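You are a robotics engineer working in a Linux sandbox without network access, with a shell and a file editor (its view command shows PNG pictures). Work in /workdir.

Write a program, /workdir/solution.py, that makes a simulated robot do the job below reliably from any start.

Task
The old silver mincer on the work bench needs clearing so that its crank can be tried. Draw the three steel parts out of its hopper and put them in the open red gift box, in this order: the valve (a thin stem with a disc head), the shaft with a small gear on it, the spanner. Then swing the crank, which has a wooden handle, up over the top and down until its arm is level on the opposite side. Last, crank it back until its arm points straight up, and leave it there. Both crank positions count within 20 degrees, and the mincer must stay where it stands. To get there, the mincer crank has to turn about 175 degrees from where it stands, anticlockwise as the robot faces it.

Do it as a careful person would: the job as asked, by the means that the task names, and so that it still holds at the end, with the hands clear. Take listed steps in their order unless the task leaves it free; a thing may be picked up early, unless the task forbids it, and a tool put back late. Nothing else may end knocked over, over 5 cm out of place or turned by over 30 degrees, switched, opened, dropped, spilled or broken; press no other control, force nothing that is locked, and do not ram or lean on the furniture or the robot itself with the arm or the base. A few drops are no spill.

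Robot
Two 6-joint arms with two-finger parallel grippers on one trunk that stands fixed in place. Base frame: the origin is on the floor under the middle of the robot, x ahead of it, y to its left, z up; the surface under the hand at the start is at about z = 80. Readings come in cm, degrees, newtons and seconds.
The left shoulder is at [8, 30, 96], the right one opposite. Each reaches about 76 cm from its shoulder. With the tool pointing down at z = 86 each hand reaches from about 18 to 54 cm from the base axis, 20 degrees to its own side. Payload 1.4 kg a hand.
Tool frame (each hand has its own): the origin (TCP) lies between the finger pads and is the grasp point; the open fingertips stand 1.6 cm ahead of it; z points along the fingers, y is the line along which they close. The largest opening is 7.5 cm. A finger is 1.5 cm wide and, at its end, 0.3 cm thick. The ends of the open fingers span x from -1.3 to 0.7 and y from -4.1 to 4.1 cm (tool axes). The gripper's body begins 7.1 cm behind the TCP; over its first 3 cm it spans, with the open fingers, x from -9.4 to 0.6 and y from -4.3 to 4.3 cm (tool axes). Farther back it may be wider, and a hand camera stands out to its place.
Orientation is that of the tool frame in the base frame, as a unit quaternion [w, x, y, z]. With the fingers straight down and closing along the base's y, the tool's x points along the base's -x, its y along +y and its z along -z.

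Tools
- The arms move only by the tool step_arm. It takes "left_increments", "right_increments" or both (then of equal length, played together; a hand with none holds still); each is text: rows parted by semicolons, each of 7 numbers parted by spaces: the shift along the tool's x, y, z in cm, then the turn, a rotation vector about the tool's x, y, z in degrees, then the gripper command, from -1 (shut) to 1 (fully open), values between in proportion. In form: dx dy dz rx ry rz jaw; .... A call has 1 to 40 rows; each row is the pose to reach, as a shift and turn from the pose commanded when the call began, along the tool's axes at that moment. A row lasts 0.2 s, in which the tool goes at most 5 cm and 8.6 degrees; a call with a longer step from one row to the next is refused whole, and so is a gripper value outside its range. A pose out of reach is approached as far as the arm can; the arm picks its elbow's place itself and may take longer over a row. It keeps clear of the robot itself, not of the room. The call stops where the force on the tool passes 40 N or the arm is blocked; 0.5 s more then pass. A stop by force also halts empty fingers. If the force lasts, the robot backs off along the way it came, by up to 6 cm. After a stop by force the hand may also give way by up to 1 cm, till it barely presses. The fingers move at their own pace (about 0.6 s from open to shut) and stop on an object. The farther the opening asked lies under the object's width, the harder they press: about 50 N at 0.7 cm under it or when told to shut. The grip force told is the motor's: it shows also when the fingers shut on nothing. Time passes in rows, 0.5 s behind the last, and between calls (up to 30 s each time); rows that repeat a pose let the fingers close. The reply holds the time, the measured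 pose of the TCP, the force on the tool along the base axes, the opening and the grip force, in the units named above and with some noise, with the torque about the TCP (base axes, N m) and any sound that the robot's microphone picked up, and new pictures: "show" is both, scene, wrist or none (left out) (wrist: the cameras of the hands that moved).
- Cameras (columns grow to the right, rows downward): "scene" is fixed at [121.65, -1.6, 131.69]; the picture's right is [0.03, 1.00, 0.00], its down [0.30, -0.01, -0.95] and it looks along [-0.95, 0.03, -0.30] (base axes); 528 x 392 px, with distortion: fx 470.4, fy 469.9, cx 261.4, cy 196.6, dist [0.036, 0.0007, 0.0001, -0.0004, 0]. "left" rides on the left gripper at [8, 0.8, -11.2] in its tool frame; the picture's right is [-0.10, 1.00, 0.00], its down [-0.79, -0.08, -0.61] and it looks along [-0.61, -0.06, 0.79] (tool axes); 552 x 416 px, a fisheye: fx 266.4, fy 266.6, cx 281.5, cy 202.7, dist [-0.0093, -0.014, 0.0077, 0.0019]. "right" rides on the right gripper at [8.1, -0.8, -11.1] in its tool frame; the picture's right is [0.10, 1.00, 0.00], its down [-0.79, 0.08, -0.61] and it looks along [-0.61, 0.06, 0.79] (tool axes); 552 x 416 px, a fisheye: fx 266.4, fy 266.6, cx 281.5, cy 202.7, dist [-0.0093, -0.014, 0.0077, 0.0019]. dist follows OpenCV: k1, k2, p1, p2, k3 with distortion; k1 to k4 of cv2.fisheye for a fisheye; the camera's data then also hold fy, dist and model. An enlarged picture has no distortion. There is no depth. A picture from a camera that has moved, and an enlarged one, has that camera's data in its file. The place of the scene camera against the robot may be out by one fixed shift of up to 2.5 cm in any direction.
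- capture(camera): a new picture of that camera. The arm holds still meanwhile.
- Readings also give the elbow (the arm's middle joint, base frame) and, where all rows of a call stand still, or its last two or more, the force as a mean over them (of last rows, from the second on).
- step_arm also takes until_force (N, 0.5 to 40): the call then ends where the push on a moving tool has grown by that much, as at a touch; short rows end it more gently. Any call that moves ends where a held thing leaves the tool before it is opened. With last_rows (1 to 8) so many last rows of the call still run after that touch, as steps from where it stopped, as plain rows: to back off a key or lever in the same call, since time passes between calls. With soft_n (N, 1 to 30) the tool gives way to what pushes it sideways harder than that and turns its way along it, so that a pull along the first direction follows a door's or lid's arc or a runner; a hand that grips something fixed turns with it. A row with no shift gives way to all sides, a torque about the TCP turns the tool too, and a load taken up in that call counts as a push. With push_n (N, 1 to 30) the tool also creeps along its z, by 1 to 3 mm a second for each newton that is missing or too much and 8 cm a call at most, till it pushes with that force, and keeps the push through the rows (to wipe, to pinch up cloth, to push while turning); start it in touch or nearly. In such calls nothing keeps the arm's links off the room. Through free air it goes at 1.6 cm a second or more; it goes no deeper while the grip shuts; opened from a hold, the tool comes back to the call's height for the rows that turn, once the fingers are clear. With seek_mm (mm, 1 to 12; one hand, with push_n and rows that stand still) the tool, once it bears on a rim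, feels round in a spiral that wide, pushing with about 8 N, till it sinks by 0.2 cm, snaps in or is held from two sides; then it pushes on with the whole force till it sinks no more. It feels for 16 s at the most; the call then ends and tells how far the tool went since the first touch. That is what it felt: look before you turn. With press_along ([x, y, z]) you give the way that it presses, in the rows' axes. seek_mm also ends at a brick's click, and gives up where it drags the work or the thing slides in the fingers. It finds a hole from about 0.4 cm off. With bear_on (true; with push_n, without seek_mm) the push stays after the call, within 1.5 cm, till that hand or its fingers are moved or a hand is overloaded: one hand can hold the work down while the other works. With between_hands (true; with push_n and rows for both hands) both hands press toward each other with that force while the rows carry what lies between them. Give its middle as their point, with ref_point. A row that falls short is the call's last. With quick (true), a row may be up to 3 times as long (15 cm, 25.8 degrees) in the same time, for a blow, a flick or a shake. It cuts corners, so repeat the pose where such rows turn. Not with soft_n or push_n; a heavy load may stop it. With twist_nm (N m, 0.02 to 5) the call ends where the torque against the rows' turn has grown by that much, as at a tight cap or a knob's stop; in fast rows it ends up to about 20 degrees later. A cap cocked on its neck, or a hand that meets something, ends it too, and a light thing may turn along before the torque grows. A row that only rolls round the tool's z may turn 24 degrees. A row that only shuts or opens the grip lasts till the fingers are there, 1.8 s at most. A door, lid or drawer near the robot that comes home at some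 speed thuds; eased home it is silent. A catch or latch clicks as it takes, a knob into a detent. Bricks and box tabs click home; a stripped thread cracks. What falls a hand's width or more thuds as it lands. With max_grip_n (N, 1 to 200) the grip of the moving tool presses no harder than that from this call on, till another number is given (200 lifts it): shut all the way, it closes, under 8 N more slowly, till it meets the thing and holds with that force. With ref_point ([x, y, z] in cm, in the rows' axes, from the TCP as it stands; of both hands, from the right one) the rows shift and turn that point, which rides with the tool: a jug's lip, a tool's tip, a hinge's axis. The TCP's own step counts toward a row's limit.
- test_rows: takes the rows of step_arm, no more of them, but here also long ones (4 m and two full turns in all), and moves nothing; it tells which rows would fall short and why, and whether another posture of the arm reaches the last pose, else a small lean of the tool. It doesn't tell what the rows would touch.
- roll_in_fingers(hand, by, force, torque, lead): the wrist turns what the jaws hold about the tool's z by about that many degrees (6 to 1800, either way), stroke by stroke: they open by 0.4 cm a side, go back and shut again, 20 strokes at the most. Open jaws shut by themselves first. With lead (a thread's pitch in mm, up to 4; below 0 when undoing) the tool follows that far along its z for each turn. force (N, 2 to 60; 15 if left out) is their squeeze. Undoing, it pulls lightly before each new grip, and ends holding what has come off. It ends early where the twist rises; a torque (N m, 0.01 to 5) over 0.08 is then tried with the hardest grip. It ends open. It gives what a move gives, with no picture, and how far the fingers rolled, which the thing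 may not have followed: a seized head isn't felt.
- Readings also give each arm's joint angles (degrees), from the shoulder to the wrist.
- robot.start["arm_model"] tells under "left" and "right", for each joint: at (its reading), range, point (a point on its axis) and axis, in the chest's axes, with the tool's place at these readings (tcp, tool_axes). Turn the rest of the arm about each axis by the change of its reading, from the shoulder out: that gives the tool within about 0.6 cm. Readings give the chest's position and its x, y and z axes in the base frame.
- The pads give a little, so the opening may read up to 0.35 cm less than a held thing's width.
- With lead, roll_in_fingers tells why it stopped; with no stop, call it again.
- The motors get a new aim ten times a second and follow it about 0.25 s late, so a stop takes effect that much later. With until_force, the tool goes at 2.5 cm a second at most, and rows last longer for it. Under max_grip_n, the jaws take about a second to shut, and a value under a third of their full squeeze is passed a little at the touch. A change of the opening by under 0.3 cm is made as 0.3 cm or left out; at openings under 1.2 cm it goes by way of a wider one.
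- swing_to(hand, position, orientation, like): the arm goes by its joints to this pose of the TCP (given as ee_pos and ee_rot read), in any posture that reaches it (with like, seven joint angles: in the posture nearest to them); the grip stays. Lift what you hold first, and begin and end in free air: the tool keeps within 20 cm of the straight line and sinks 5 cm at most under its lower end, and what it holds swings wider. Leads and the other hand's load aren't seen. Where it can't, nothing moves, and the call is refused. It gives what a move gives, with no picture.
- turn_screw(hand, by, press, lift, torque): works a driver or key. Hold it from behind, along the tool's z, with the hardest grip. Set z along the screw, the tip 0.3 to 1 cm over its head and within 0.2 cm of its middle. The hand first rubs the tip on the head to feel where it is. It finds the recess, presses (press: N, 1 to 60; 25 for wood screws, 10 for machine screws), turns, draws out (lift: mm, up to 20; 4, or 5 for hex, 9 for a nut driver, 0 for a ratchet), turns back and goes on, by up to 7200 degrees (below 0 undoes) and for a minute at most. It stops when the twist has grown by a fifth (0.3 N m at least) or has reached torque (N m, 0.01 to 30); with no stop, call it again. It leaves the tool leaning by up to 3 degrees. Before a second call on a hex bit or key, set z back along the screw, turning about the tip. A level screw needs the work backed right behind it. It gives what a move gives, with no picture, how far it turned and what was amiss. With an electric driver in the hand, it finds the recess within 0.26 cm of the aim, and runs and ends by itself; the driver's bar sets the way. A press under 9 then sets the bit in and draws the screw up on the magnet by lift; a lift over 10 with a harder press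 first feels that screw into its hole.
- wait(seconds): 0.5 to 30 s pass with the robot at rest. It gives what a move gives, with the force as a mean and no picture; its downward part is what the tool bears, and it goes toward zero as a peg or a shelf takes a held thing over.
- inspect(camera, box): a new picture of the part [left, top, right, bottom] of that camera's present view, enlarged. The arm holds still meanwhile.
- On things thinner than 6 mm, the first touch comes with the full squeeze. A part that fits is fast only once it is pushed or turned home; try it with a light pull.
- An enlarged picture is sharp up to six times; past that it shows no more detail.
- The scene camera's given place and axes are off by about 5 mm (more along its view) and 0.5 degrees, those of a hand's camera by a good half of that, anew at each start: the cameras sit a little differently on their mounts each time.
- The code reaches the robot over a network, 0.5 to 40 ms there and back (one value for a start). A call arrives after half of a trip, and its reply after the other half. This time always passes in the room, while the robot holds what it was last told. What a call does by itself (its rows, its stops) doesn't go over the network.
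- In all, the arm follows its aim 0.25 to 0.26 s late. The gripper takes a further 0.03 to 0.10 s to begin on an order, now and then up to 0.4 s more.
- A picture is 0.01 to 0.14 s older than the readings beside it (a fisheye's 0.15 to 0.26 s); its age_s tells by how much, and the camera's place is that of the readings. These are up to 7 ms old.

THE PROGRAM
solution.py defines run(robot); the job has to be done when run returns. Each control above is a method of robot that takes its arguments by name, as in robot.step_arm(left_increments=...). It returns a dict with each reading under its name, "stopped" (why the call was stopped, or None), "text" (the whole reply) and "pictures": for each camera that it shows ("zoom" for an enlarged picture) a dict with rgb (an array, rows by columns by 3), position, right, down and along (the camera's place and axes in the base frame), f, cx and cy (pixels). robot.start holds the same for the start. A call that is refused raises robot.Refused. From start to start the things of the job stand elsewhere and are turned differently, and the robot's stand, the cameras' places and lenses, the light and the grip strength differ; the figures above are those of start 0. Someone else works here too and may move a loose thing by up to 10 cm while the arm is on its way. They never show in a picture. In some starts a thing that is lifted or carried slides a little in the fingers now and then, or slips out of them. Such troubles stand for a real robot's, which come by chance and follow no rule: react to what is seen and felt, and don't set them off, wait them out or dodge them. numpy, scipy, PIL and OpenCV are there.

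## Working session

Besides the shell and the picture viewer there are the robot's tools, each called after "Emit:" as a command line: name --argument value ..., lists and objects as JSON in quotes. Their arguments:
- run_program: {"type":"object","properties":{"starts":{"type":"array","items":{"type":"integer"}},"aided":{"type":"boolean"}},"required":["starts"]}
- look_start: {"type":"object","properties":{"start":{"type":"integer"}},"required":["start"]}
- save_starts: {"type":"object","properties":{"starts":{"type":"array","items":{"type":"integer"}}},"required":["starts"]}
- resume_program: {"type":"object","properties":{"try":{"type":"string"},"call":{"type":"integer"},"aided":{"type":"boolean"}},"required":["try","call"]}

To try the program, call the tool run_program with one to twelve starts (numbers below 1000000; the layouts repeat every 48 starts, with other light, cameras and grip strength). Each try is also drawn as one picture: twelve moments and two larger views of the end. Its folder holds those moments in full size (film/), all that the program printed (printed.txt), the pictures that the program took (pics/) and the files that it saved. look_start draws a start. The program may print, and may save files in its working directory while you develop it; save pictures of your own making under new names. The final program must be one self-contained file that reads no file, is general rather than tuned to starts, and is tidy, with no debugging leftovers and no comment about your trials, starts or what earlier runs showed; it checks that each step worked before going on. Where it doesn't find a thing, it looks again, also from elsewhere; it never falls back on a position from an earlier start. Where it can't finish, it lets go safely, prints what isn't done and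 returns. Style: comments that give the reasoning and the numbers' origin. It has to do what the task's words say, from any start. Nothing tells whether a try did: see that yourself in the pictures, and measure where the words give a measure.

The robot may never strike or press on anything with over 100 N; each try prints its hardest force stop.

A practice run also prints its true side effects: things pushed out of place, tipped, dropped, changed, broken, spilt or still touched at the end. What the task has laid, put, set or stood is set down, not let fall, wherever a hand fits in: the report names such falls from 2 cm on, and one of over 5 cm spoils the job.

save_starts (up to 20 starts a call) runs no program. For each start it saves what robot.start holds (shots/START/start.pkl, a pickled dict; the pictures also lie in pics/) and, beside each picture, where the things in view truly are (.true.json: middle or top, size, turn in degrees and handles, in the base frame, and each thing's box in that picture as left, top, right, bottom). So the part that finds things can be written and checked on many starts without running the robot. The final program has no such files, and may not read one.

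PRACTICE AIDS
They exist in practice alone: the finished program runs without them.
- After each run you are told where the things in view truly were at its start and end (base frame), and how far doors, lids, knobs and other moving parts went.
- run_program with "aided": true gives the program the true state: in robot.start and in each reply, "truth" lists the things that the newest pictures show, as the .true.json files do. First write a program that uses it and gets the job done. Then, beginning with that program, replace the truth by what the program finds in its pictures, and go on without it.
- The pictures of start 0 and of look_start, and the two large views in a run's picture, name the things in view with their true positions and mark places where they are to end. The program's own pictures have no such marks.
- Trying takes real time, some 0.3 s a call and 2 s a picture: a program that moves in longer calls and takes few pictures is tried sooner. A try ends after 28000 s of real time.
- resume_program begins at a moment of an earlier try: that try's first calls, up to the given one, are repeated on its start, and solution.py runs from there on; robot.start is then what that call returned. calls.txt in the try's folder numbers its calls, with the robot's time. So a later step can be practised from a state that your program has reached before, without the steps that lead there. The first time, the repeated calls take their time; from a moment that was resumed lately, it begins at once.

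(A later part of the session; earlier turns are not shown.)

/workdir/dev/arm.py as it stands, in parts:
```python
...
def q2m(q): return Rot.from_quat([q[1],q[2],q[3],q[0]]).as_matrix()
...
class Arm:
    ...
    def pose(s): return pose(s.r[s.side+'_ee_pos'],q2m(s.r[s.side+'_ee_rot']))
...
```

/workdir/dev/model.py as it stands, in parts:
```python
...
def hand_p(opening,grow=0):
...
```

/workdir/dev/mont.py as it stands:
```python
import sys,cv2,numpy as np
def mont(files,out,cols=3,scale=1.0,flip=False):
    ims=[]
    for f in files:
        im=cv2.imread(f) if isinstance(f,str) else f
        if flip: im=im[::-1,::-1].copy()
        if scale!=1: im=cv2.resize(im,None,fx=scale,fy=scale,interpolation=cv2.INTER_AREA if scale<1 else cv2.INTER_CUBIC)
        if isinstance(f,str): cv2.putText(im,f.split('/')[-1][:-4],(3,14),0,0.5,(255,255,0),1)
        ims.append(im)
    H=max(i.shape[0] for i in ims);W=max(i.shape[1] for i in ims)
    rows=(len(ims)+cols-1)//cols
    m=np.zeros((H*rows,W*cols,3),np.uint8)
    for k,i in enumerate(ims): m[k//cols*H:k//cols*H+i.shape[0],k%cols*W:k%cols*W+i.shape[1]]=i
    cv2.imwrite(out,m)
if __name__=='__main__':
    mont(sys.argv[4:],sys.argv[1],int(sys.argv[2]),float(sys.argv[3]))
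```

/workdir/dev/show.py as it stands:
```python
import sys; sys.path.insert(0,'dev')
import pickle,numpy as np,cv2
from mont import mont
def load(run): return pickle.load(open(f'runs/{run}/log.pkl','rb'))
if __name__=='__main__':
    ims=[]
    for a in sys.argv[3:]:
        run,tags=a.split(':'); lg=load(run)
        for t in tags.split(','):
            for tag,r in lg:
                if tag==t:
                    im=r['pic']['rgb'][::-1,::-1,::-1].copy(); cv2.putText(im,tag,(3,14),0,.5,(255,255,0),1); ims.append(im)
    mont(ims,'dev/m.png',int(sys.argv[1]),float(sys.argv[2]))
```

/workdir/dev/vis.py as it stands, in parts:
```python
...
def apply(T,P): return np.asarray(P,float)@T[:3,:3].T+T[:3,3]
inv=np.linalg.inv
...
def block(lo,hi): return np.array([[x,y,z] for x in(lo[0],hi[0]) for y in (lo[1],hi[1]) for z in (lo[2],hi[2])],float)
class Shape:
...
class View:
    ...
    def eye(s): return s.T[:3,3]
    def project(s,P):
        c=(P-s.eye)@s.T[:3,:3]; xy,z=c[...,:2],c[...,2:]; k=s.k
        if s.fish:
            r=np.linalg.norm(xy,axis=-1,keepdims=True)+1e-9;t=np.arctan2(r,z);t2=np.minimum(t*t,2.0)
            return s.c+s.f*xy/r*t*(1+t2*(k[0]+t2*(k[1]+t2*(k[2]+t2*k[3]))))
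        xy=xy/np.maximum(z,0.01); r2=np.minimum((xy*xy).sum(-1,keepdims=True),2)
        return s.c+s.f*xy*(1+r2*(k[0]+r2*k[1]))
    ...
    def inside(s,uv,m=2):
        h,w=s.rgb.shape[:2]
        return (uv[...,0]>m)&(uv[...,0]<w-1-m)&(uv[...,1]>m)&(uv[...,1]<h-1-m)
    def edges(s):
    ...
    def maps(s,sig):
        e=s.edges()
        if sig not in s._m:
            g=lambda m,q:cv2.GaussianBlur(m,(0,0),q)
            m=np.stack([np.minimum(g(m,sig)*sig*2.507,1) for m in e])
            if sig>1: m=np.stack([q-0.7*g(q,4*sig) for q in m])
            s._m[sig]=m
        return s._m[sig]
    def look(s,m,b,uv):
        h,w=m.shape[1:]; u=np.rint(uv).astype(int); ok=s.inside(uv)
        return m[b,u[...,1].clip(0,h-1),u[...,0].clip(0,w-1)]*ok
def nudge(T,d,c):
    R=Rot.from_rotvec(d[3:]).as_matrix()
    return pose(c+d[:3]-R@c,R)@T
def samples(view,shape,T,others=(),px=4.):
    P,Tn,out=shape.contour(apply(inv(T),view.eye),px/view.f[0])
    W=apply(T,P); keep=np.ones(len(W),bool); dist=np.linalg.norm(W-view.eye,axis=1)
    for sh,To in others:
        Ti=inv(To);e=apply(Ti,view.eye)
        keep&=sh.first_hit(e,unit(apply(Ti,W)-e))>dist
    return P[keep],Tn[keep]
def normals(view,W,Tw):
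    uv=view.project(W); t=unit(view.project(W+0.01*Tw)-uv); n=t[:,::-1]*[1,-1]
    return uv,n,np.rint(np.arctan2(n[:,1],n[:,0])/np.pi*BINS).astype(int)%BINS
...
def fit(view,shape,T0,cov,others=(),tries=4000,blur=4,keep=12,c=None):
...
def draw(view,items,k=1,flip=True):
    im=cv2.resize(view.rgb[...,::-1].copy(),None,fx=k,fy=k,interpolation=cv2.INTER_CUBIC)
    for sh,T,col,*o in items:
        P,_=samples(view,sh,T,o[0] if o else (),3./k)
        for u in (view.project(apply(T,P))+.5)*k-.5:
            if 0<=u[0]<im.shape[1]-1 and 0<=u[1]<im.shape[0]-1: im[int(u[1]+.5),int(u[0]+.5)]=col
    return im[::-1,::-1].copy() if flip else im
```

View /workdir/dev/m.png

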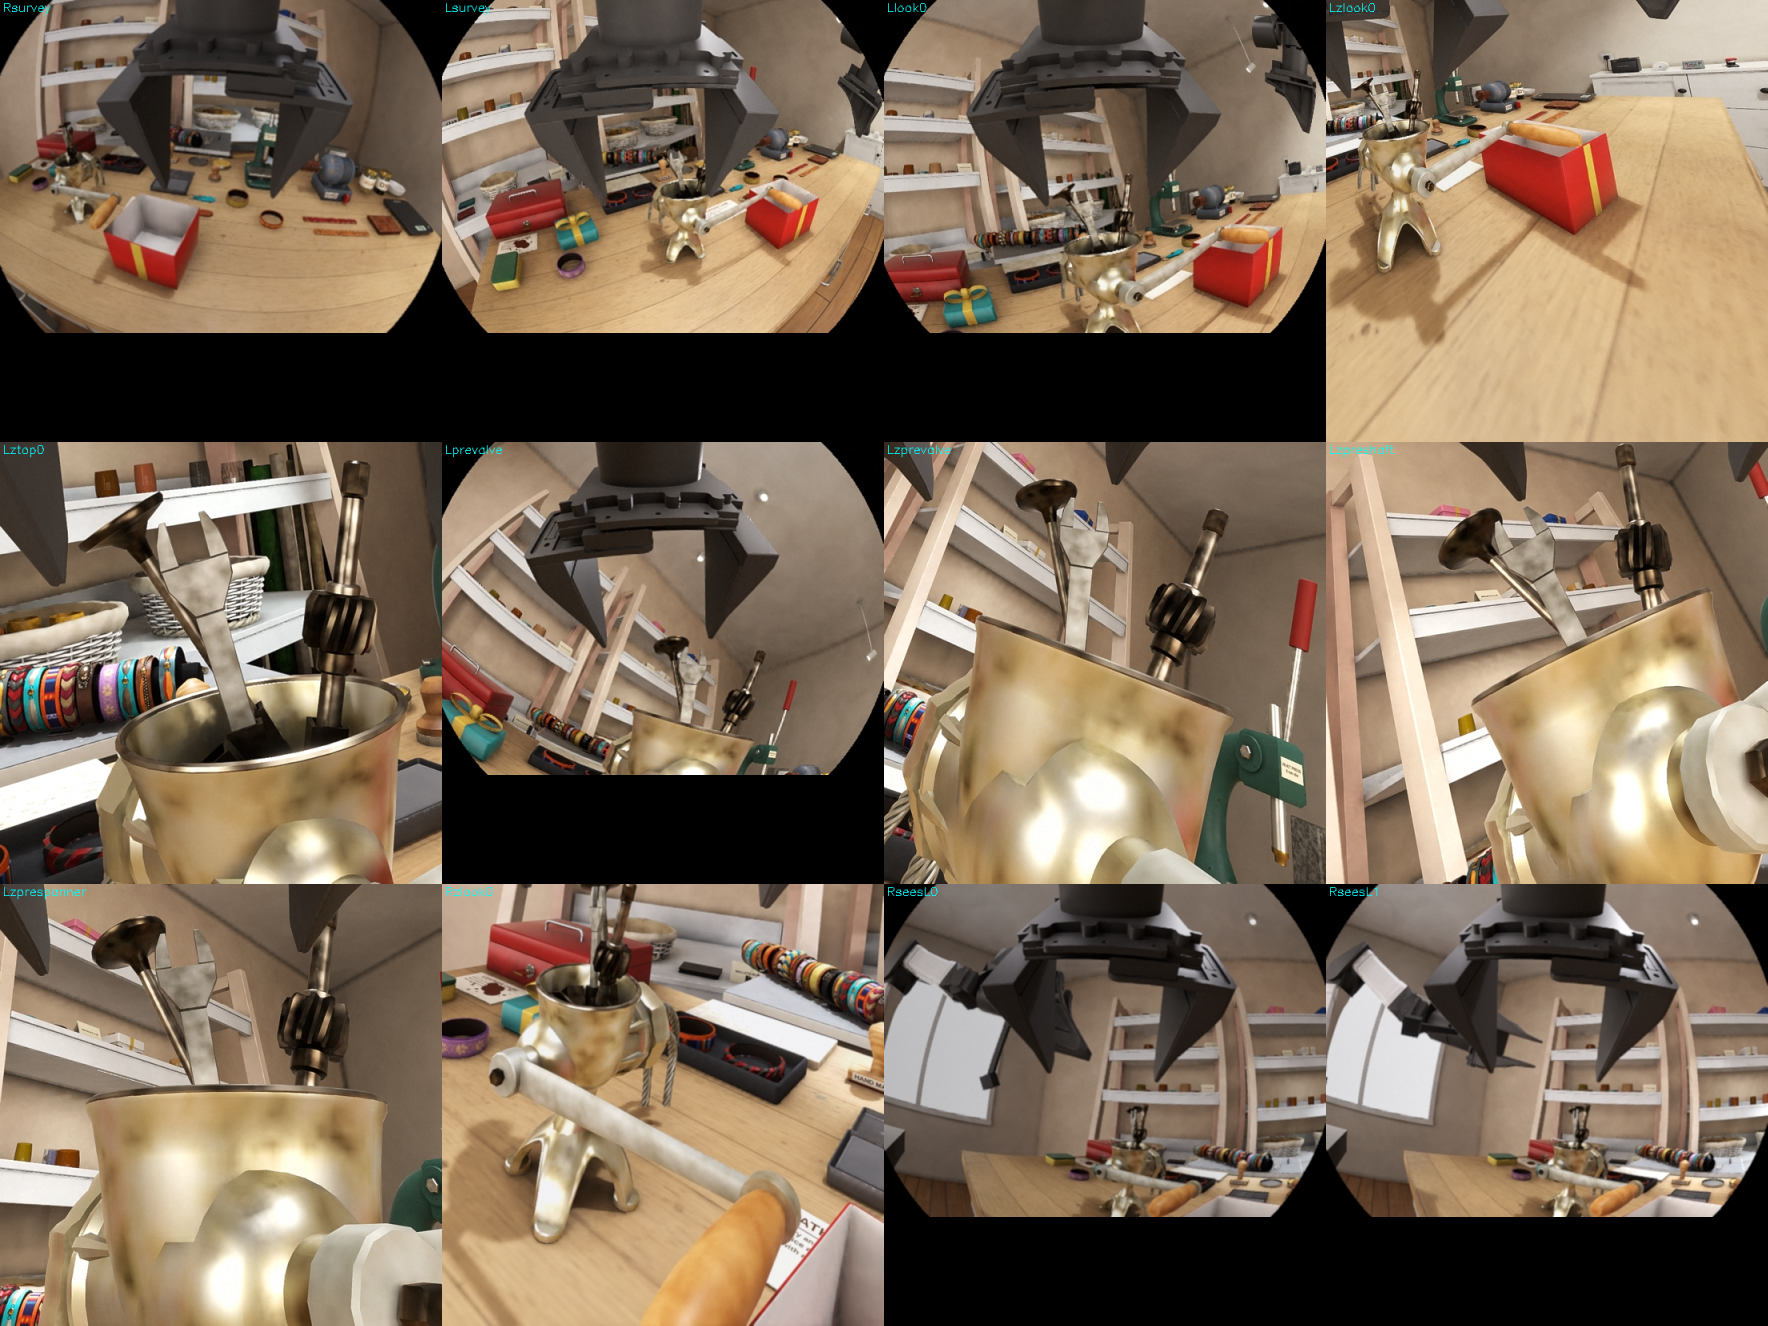

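```bash
cd /workdir && cat dev/t1.py; cat > dev/ba.py <<'EOF'
"""bundle adjustment of model parameters on edge pictures"""
import sys; sys.path.insert(0,'dev')
from arm import *
from show import load
from mont import mont
def index_of(shape,P):
    """write contour points as mixes of two vertices"""
    V=np.vstack(shape.pieces); a,b=shape.edges[:,0],shape.edges[:,1]
    from scipy.spatial import cKDTree
    t=cKDTree(V); ia=t.query(a)[1]; ib=t.query(b)[1]
    d=b-a; f=(((P[:,None]-a)*d).sum(-1)/(d*d).sum(-1)).clip(0,1)
    e=np.linalg.norm(a+f[...,None]*d-P[:,None],axis=-1).argmin(1)
    return ia[e],ib[e],f[np.arange(len(P)),e]
def adjust(views,make,p,free,sig,prior):
    """views: list of dict(v,T0,c,d,info,others,arg)"""
    n=len(free); H=np.diag(1/np.array([prior[k][1] for k in free])**2); g=H@np.array([prior[k][0]-p[k] for k in free]); st=[];tot_hit=0;tot_n=0
    cache={}
    for w in views:
        arg=w.get('arg')
        if arg not in cache:
            V=np.vstack(make(p,arg)); cache[arg]=Shape(make(p,arg)),np.stack([(np.vstack(make(dict(p,**{k:p[k]+1e-3}),arg))-V)/1e-3 for k in free],-1)
        S,dV=cache[arg]
        view,c,d=w['v'],w['c'],w['d']; T=nudge(w['T0'],d,c); P,Tn=samples(view,S,T,w['others'],3.)
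        ia,ib,f=index_of(S,P); dP=dV[ia]*(1-f)[:,None,None]+dV[ib]*f[:,None,None]
        W=apply(T,P);uv,nn,b=normals(view,W,Tn@T[:3,:3].T)
        G=np.stack([((view.project(W+0.01*a)-uv)*nn).sum(1)/0.01 for a in np.eye(3)],1)
        J=np.hstack([G,np.cross(W-c-d[:3],G)]); K=np.einsum('ni,nik->nk',G@T[:3,:3],dP)
        t=np.arange(-np.ceil(3*sig),np.ceil(3*sig)+.1,0.5)
        ww=view.look(view.maps(.7),b[:,None],uv[:,None]+t[:,None]*nn[:,None])**2*np.exp(-t*t/(2*sig*sig))*.5
        tot=ww.sum(1); off=(ww@t)/(tot+1e-9); wt=tot/(tot+0.15)/(4+sig*sig)
        A=(J.T*wt)@J+w['info']; B=(J.T*wt)@K; a=1.3*(J.T*wt)@off-w['info']@d
        Ai=inv(A); H+=(K.T*wt)@K-B.T@Ai@B; g+=1.3*(K.T*wt)@off-B.T@Ai@a; st.append((Ai,B,a))
        w['q']=view.look(view.maps(.7),b,uv).sum()/max(1,view.inside(uv).sum()); tot_hit+=w['q']
    x=np.linalg.solve(H,g)
    for w,(Ai,B,a) in zip(views,st): w['d']=w['d']+Ai@(a-B@x)
    return dict(p,**{k:p[k]+x[i] for i,k in enumerate(free)}),tot_hit/len(views),np.sqrt(np.diag(inv(H)))
EOF
python - <<'EOF'
import sys; sys.path.insert(0,'/workdir/dev')
import os; os.chdir('/workdir')
from show import *
for run in ('005_start0','006_start43','007_start3'):
    print(run,os.listdir('runs/'+run))
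    try:
        lg=load(run); print([ (t,list(r.keys())[:4]) for t,r in lg][:40])
    except Exception as e: print(e)
import json
print(json.dumps([x for x in json.load(open('shots/3/pics/000_scene.true.json'))['things']] if os.path.exists('shots/3/pics/000_scene.true.json') else os.listdir('shots/3'))[:200])
EOF
```

```text
import sys; sys.path.insert(0,'dev')
from model import *
from base import q2m,rv,truth
import pickle,time
from mont import mont
lg=pickle.load(open('runs/005_start0/log.pkl','rb')); st=lg[0][1]
piv=np.array(truth(st,'mincer crank')['pivot']); M=mincer(); ims=[]
for tag,r in lg[3:]:
    side='left' if 'left' in tag else 'right'
    if tag[0]!='z': H=pose(r[side+'_ee_pos'],q2m(r[side+'_ee_rot'])); v=View(r['pictures'][side])
    else: v=View(r['pictures']['zoom'])
    T0=pose(piv+[3,-3,0]); c=apply(T0,M.centre); oth=[(Shape(hand_p(7.5,.3)),H)]
    t=time.time()
    T,i=fit(v,M,T0,doubt(T0,c,H[:3,3],[5,5,.1],[.1,.1,1]),oth,tries=12000,blur=4 if v.fish else 8)
    Ht=pose(piv)@inv(T)@H
    print(tag,'%.1fs q %.2f n %d'%(time.time()-t,i['q'],i['n']),i['all'][:8],'tcp err',(Ht[:3,3]-H[:3,3]).round(2),'rot',rv(Ht[:3,:3]@H[:3,:3].T).round(1))
    ims.append(draw(v,[(M,T,(0,255,0),oth),(Shape(hand_p(7.5)),H,(255,255,0))]))
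mont([ims[k] for k in (0,1,3,7,12,19)],'dev/m.png',3)
005_start0 ['film', 'calls.txt', 'solution.py', 'printed.txt', 'pics', 'log.pkl', 'film.png']
[('start', ['stopped', 'text', 'clock', 'left_ee_pos']), ('scenezoom', ['stopped', 'text', '6.02 times; it has an f, cx and cy of its own', 'truth']), ('scenezoomL', ['stopped', 'text', '3.33 times; it has an f, cx and cy of its own', 'truth']), ('left30_0', ['stopped', 'text', 'clock', 'left_ee_pos']), ('zleft30_0', ['stopped', 'text', '2.12 times; it has an f, cx and cy of its own', 'truth']), ('left55_0', ['stopped', 'text', 'clock', 'left_ee_pos']), ('zleft55_0', ['stopped', 'text', '2.05 times; it has an f, cx and cy of its own', 'truth']), ('left70_0', ['stopped', 'text', 'clock', 'left_ee_pos']), ('zleft70_0', ['stopped', 'text', '1.95 times; it has an f, cx and cy of its own', 'truth']), ('left55_30', ['stopped', 'text', 'clock', 'left_ee_pos']), ('zleft55_30', ['stopped', 'text', '2.10 times; it has an f, cx and cy of its own', 'truth']), ('left55_-25', ['stopped', 'text', 'clock', 'left_ee_pos']), ('zleft55_-25', ['stopped', 'text', '1.84 times; it has an f, cx and cy of its own', 'truth']), ('right30_0', ['stopped', 'text', 'clock', 'left_ee_pos']), ('zright30_0', ['stopped', 'text', '1.85 times; it has an f, cx and cy of its own', 'truth']), ('right55_0', ['stopped', 'text', 'clock', 'left_ee_pos']), ('zright55_0', ['stopped', 'text', '1.81 times; it has an f, cx and cy of its own', 'truth']), ('right70_0', ['stopped', 'text', 'clock', 'left_ee_pos']), ('zright70_0', ['stopped', 'text', '1.73 times; it has an f, cx and cy of its own', 'truth']), ('right55_30', ['stopped', 'text', 'clock', 'left_ee_pos']), ('zright55_30', ['stopped', 'text', '2.13 times; it has an f, cx and cy of its own', 'truth']), ('right55_-25',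 ['stopped', 'text', 'clock', 'left_ee_pos']), ('zright55_-25', ['stopped', 'text', '1.33 times; it has an f, cx and cy of its own', 'truth'])]
006_start43 ['film', 'calls.txt', 'solution.py', 'printed.txt', 'pics', 'log.pkl', 'film.png']
[('start', ['stopped', 'text', 'clock', 'left_ee_pos']), ('top', ['stopped', 'text', '4.83 times; it has an f, cx and cy of its own', 'truth']), ('whole', ['stopped', 'text', '2.30 times; it has an f, cx and cy of its own', 'truth']), ('handle', ['stopped', 'text', '5.95 times; it has an f, cx and cy of its own', 'truth']), ('L', ['stopped', 'text', '1.68 times; it has an f, cx and cy of its own', 'truth']), ('R', ['stopped', 'text', '3.11 times; it has an f, cx and cy of its own', 'truth']), ('Lf', ['stopped', 'text', '3.33 times; it has an f, cx and cy of its own', 'truth']), ('Rf', ['stopped', 'text', '5.95 times; it has an f, cx and cy of its own', 'truth'])]
007_start3 ['film', 'calls.txt', 'solution.py', 'printed.txt', 'pics', 'log.pkl', 'film.png']
[('start', ['stopped', 'text', 'clock', 'left_ee_pos']), ('Rsurvey', ['pic', 'H', 'w', 'side']), ('Lsurvey', ['pic', 'H', 'w', 'side']), ('lefttips', ['pic', 'H', 'w', 'side']), ('righttips', ['pic', 'H', 'w', 'side']), ('Rtips3', ['pic', 'H', 'w', 'side']), ('Rtips0', ['pic', 'H', 'w', 'side']), ('Llook0', ['pic', 'H', 'w', 'side']), ('Lzlook0', ['pic', 'H', 'w', 'side']), ('Lztop0', ['pic', 'H', 'w', 'side']), ('Llook1', ['pic', 'H', 'w', 'side']), ('Lzlook1', ['pic', 'H', 'w', 'side']), ('Lztop1', ['pic', 'H', 'w', 'side']), ('Llook2', ['pic', 'H', 'w', 'side']), ('Lzlook2', ['pic', 'H', 'w', 'side']), ('Lztop2', ['pic', 'H', 'w', 'side']), ('Lprevalve', ['pic', 'H', 'w', 'side']), ('Lzprevalve', ['pic', 'H', 'w', 'side']), ('Lpreshaft', ['pic', 'H', 'w', 'side']), ('Lzpreshaft', ['pic',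 'H', 'w', 'side']), ('Lprespanner', ['pic', 'H', 'w', 'side']), ('Lzprespanner', ['pic', 'H', 'w', 'side']), ('Rlook0', ['pic', 'H', 'w', 'side']), ('Rzlook0', ['pic', 'H', 'w', 'side']), ('Rztop0', ['pic', 'H', 'w', 'side']), ('Rlook1', ['pic', 'H', 'w', 'side']), ('Rzlook1', ['pic', 'H', 'w', 'side']), ('Rztop1', ['pic', 'H', 'w', 'side']), ('RseesL0', ['pic', 'H', 'w', 'side']), ('RseesL1', ['pic', 'H', 'w', 'side']), ('RseesL2', ['pic', 'H', 'w', 'side']), ('end', [])]
[{"name": "engine valve", "centre": [63.3, 5.3, 97.8], "size": [3.5, 3.5, 10.8], "yaw": 65.0, "tilt": 27, "foot_top_z": [92.2, 103.4], "box": [336, 222, 367, 264]}, {"name": "gift box", "centre": [54.
```

```bash
cd /workdir && cat > dev/t2.py <<'EOF'
import sys; sys.path.insert(0,'dev')
from ba import *
ims=[]
for run in ('007_start3','007_start16'):
    for tag,r in load(run):
        if tag in('lefttips','righttips','Rtips3','Rtips0') and not (run=='007_start16' and tag[0]=='R'):
            v=View(r['pic']); ims.append(draw(v,[(Shape(hand_p(r['w'])),r['H'],(0,255,0))],1))
mont(ims,'dev/m.png',3,1.1)
EOF
python dev/t2.py
```

```text
(no output)
```

View /workdir/dev/m.png

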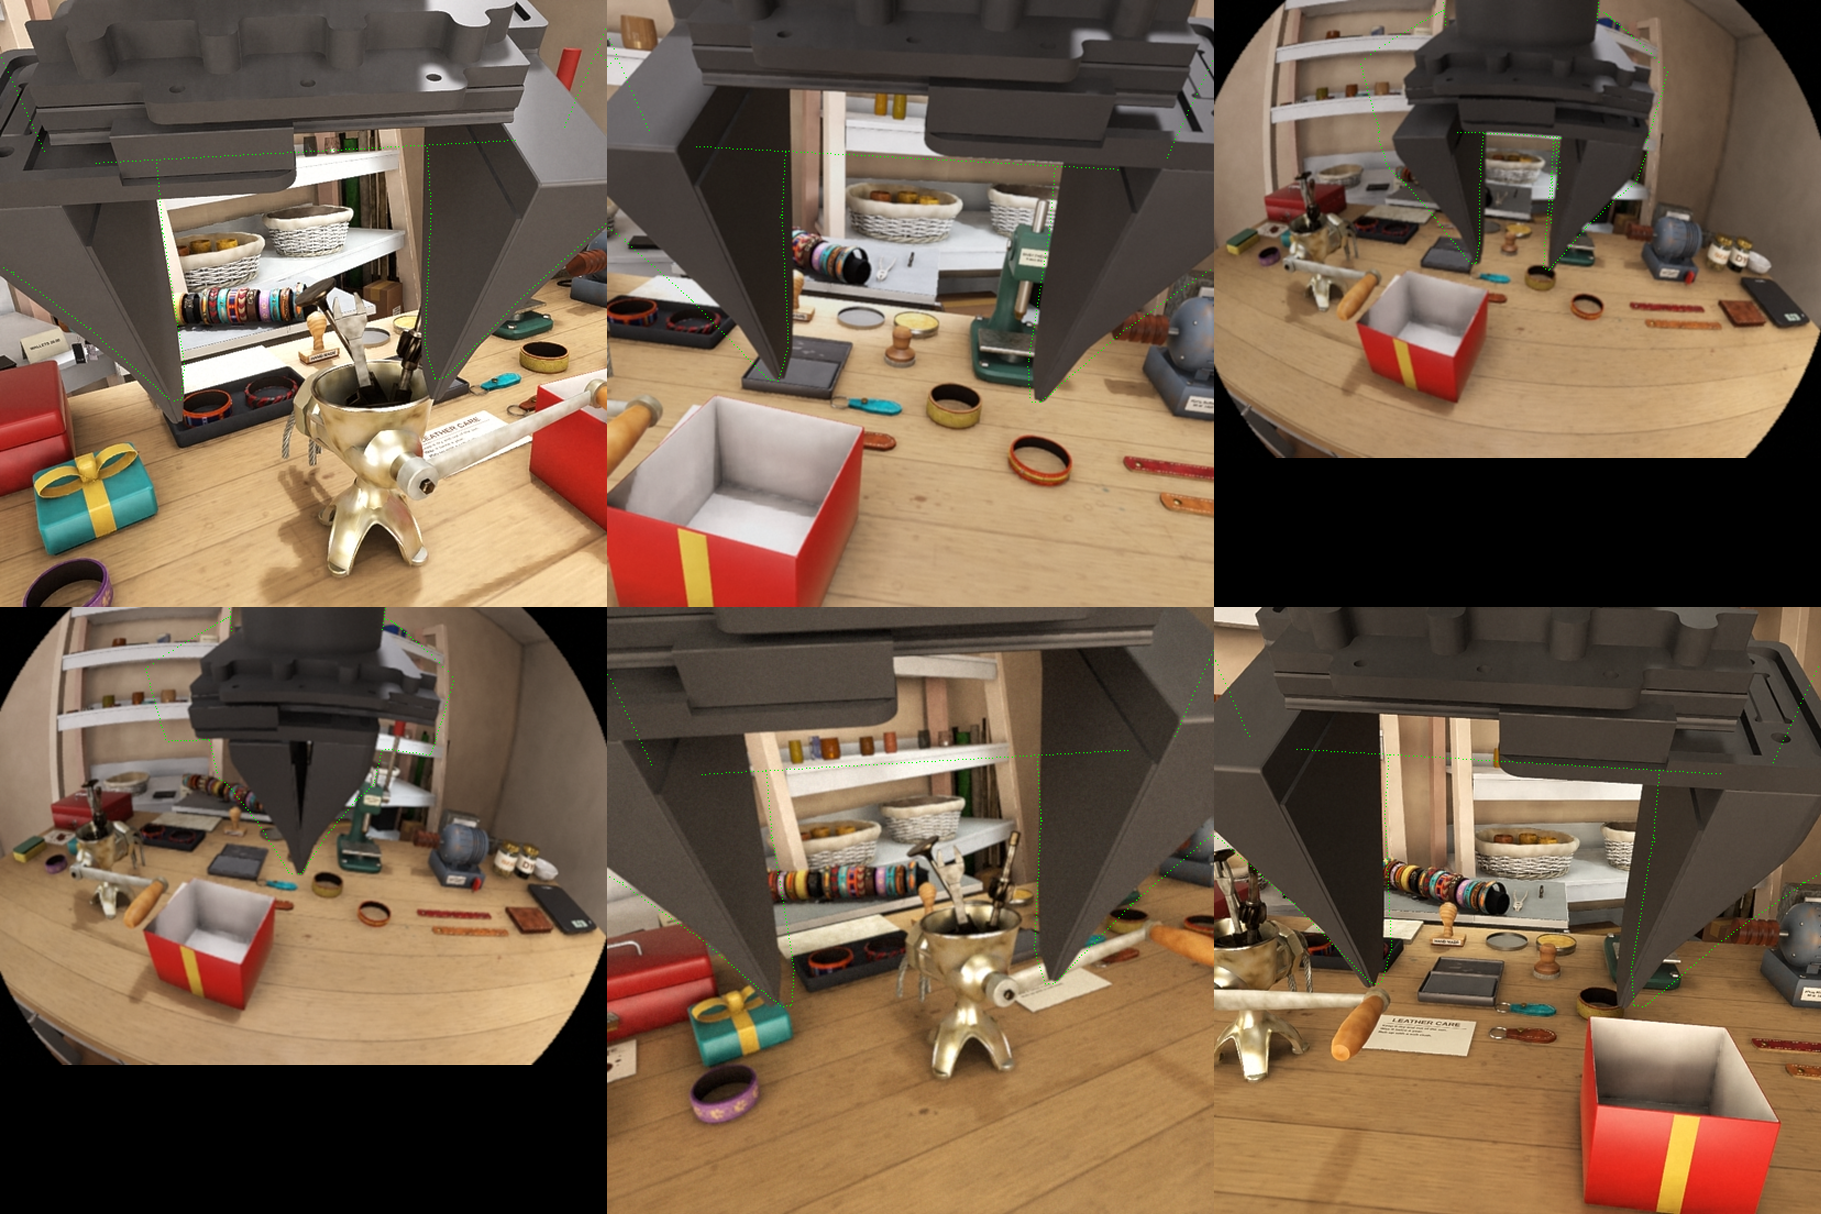

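```bash
cd /workdir && cat > dev/t3.py <<'EOF'
import sys; sys.path.insert(0,'dev')
from ba import *
ZS=[1.6,.5,-1.5,-4.2]
p=dict(a0=-.7,a1=-1.5,a2=-2.7,a3=-5.2,t0=.25,t1=.6,t2=1.25,t3=2.2,u0=.25,u1=.45,u2=.9,u3=1.9,z0=1.6,b0=.2,i3=0.)
def make(p,w):
    g=w/2; out=[]
    zs=[p['z0']]+ZS[1:]
    sec=[[(p['a%d'%k],g,zs[k]),(p['a%d'%k],g+p['u%d'%k],zs[k]),(p['b0'] if k==0 else .6,g,zs[k]),(p['b0'] if k==0 else .6,g+p['t%d'%k],zs[k])] for k in range(4)]
    for s in(1,-1):
        for a,b in zip(sec,sec[1:]): out.append(np.array(a+b)*[1,s,1])
    return out
prior={k:(v,.3) for k,v in p.items()}; prior['z0']=(1.6,.1)
cov=np.diag(np.r_[[.25**2]*3,[np.radians(.35)**2]*3]); views=[]
mask=Shape([block((-12,-9,-9),(1,9,-3.6))])
def add(d,H,w):
    v=View(d); S=Shape(make(p,w)); oth=[(mask,H)]
    T,i=fit(v,S,H,cov,oth,tries=1500,blur=3 if v.fish else 6,keep=3,c=v.eye)
    views.append(dict(v=v,T0=H,c=v.eye,d=i['d'],info=inv(cov),others=oth,arg=w)); v._m={k:m for k,m in v._m.items() if k==.7}; v._e=0
for s in range(0,48,2):
    st=pickle.load(open(f'shots/{s}/start.pkl','rb'))
    for side in('left','right'): add(st['pictures'][side],pose(st[side+'_ee_pos'],q2m(st[side+'_ee_rot'])),7.5)
for run in ('007_start3','007_start16','007_start22'):
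    for tag,r in load(run):
        if tag in('lefttips','righttips'): add(r['pic'],r['H'],7.5)
free=[k for k in p if k!='i3']
for sig in [3,3,2,2,2,1.5,1.5,1.2,1.2,1,1,1,1,1]:
    p,q,sd=adjust(views,make,p,free,sig,prior)
print(q,{k:round(v,2) for k,v in p.items()})
D=np.array([np.r_[w['T0'][:3,:3].T@w['d'][:3],np.degrees(w['T0'][:3,:3].T@w['d'][3:])] for w in views]); print(D.mean(0).round(2),D.std(0).round(2),np.sort([w['q'] for w in views]).round(2))
S=Shape(make(p,7.5))
mont([draw(w['v'],[(S,nudge(w['T0'],w['d'],w['c']),(0,255,0),w['others'])],1) for w in views[-4:]+views[:2]],'dev/m.png',3,1.1)
EOF
time python dev/t3.py
```

```text
0.6616660051373053 {'a0': np.float64(-0.53), 'a1': np.float64(-1.34), 'a2': np.float64(-2.95), 'a3': np.float64(-5.2), 't0': np.float64(0.27), 't1': np.float64(0.37), 't2': np.float64(0.76), 't3': np.float64(1.91), 'u0': np.float64(0.25), 'u1': np.float64(0.45), 'u2': np.float64(0.9), 'u3': np.float64(1.9), 'z0': np.float64(1.39), 'b0': np.float64(0.53), 'i3': 0.0}
[ 0.04  0.01  0.07  0.03  0.04 -0.01] [0.23 0.18 0.33 0.11 0.07 0.08] [0.39 0.41 0.43 0.45 0.52 0.53 0.62 0.63 0.63 0.63 0.63 0.64 0.64 0.67
 0.67 0.67 0.67 0.67 0.68 0.68 0.68 0.68 0.68 0.68 0.68 0.68 0.68 0.69
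 0.69 0.69 0.69 0.69 0.69 0.69 0.7  0.7  0.7  0.7  0.7  0.71 0.71 0.71
 0.71 0.71 0.71 0.71 0.72 0.72 0.72 0.72 0.72 0.73 0.74 0.75]
real	0m8.855s
user	0m8.203s
sys	0m0.902s
```

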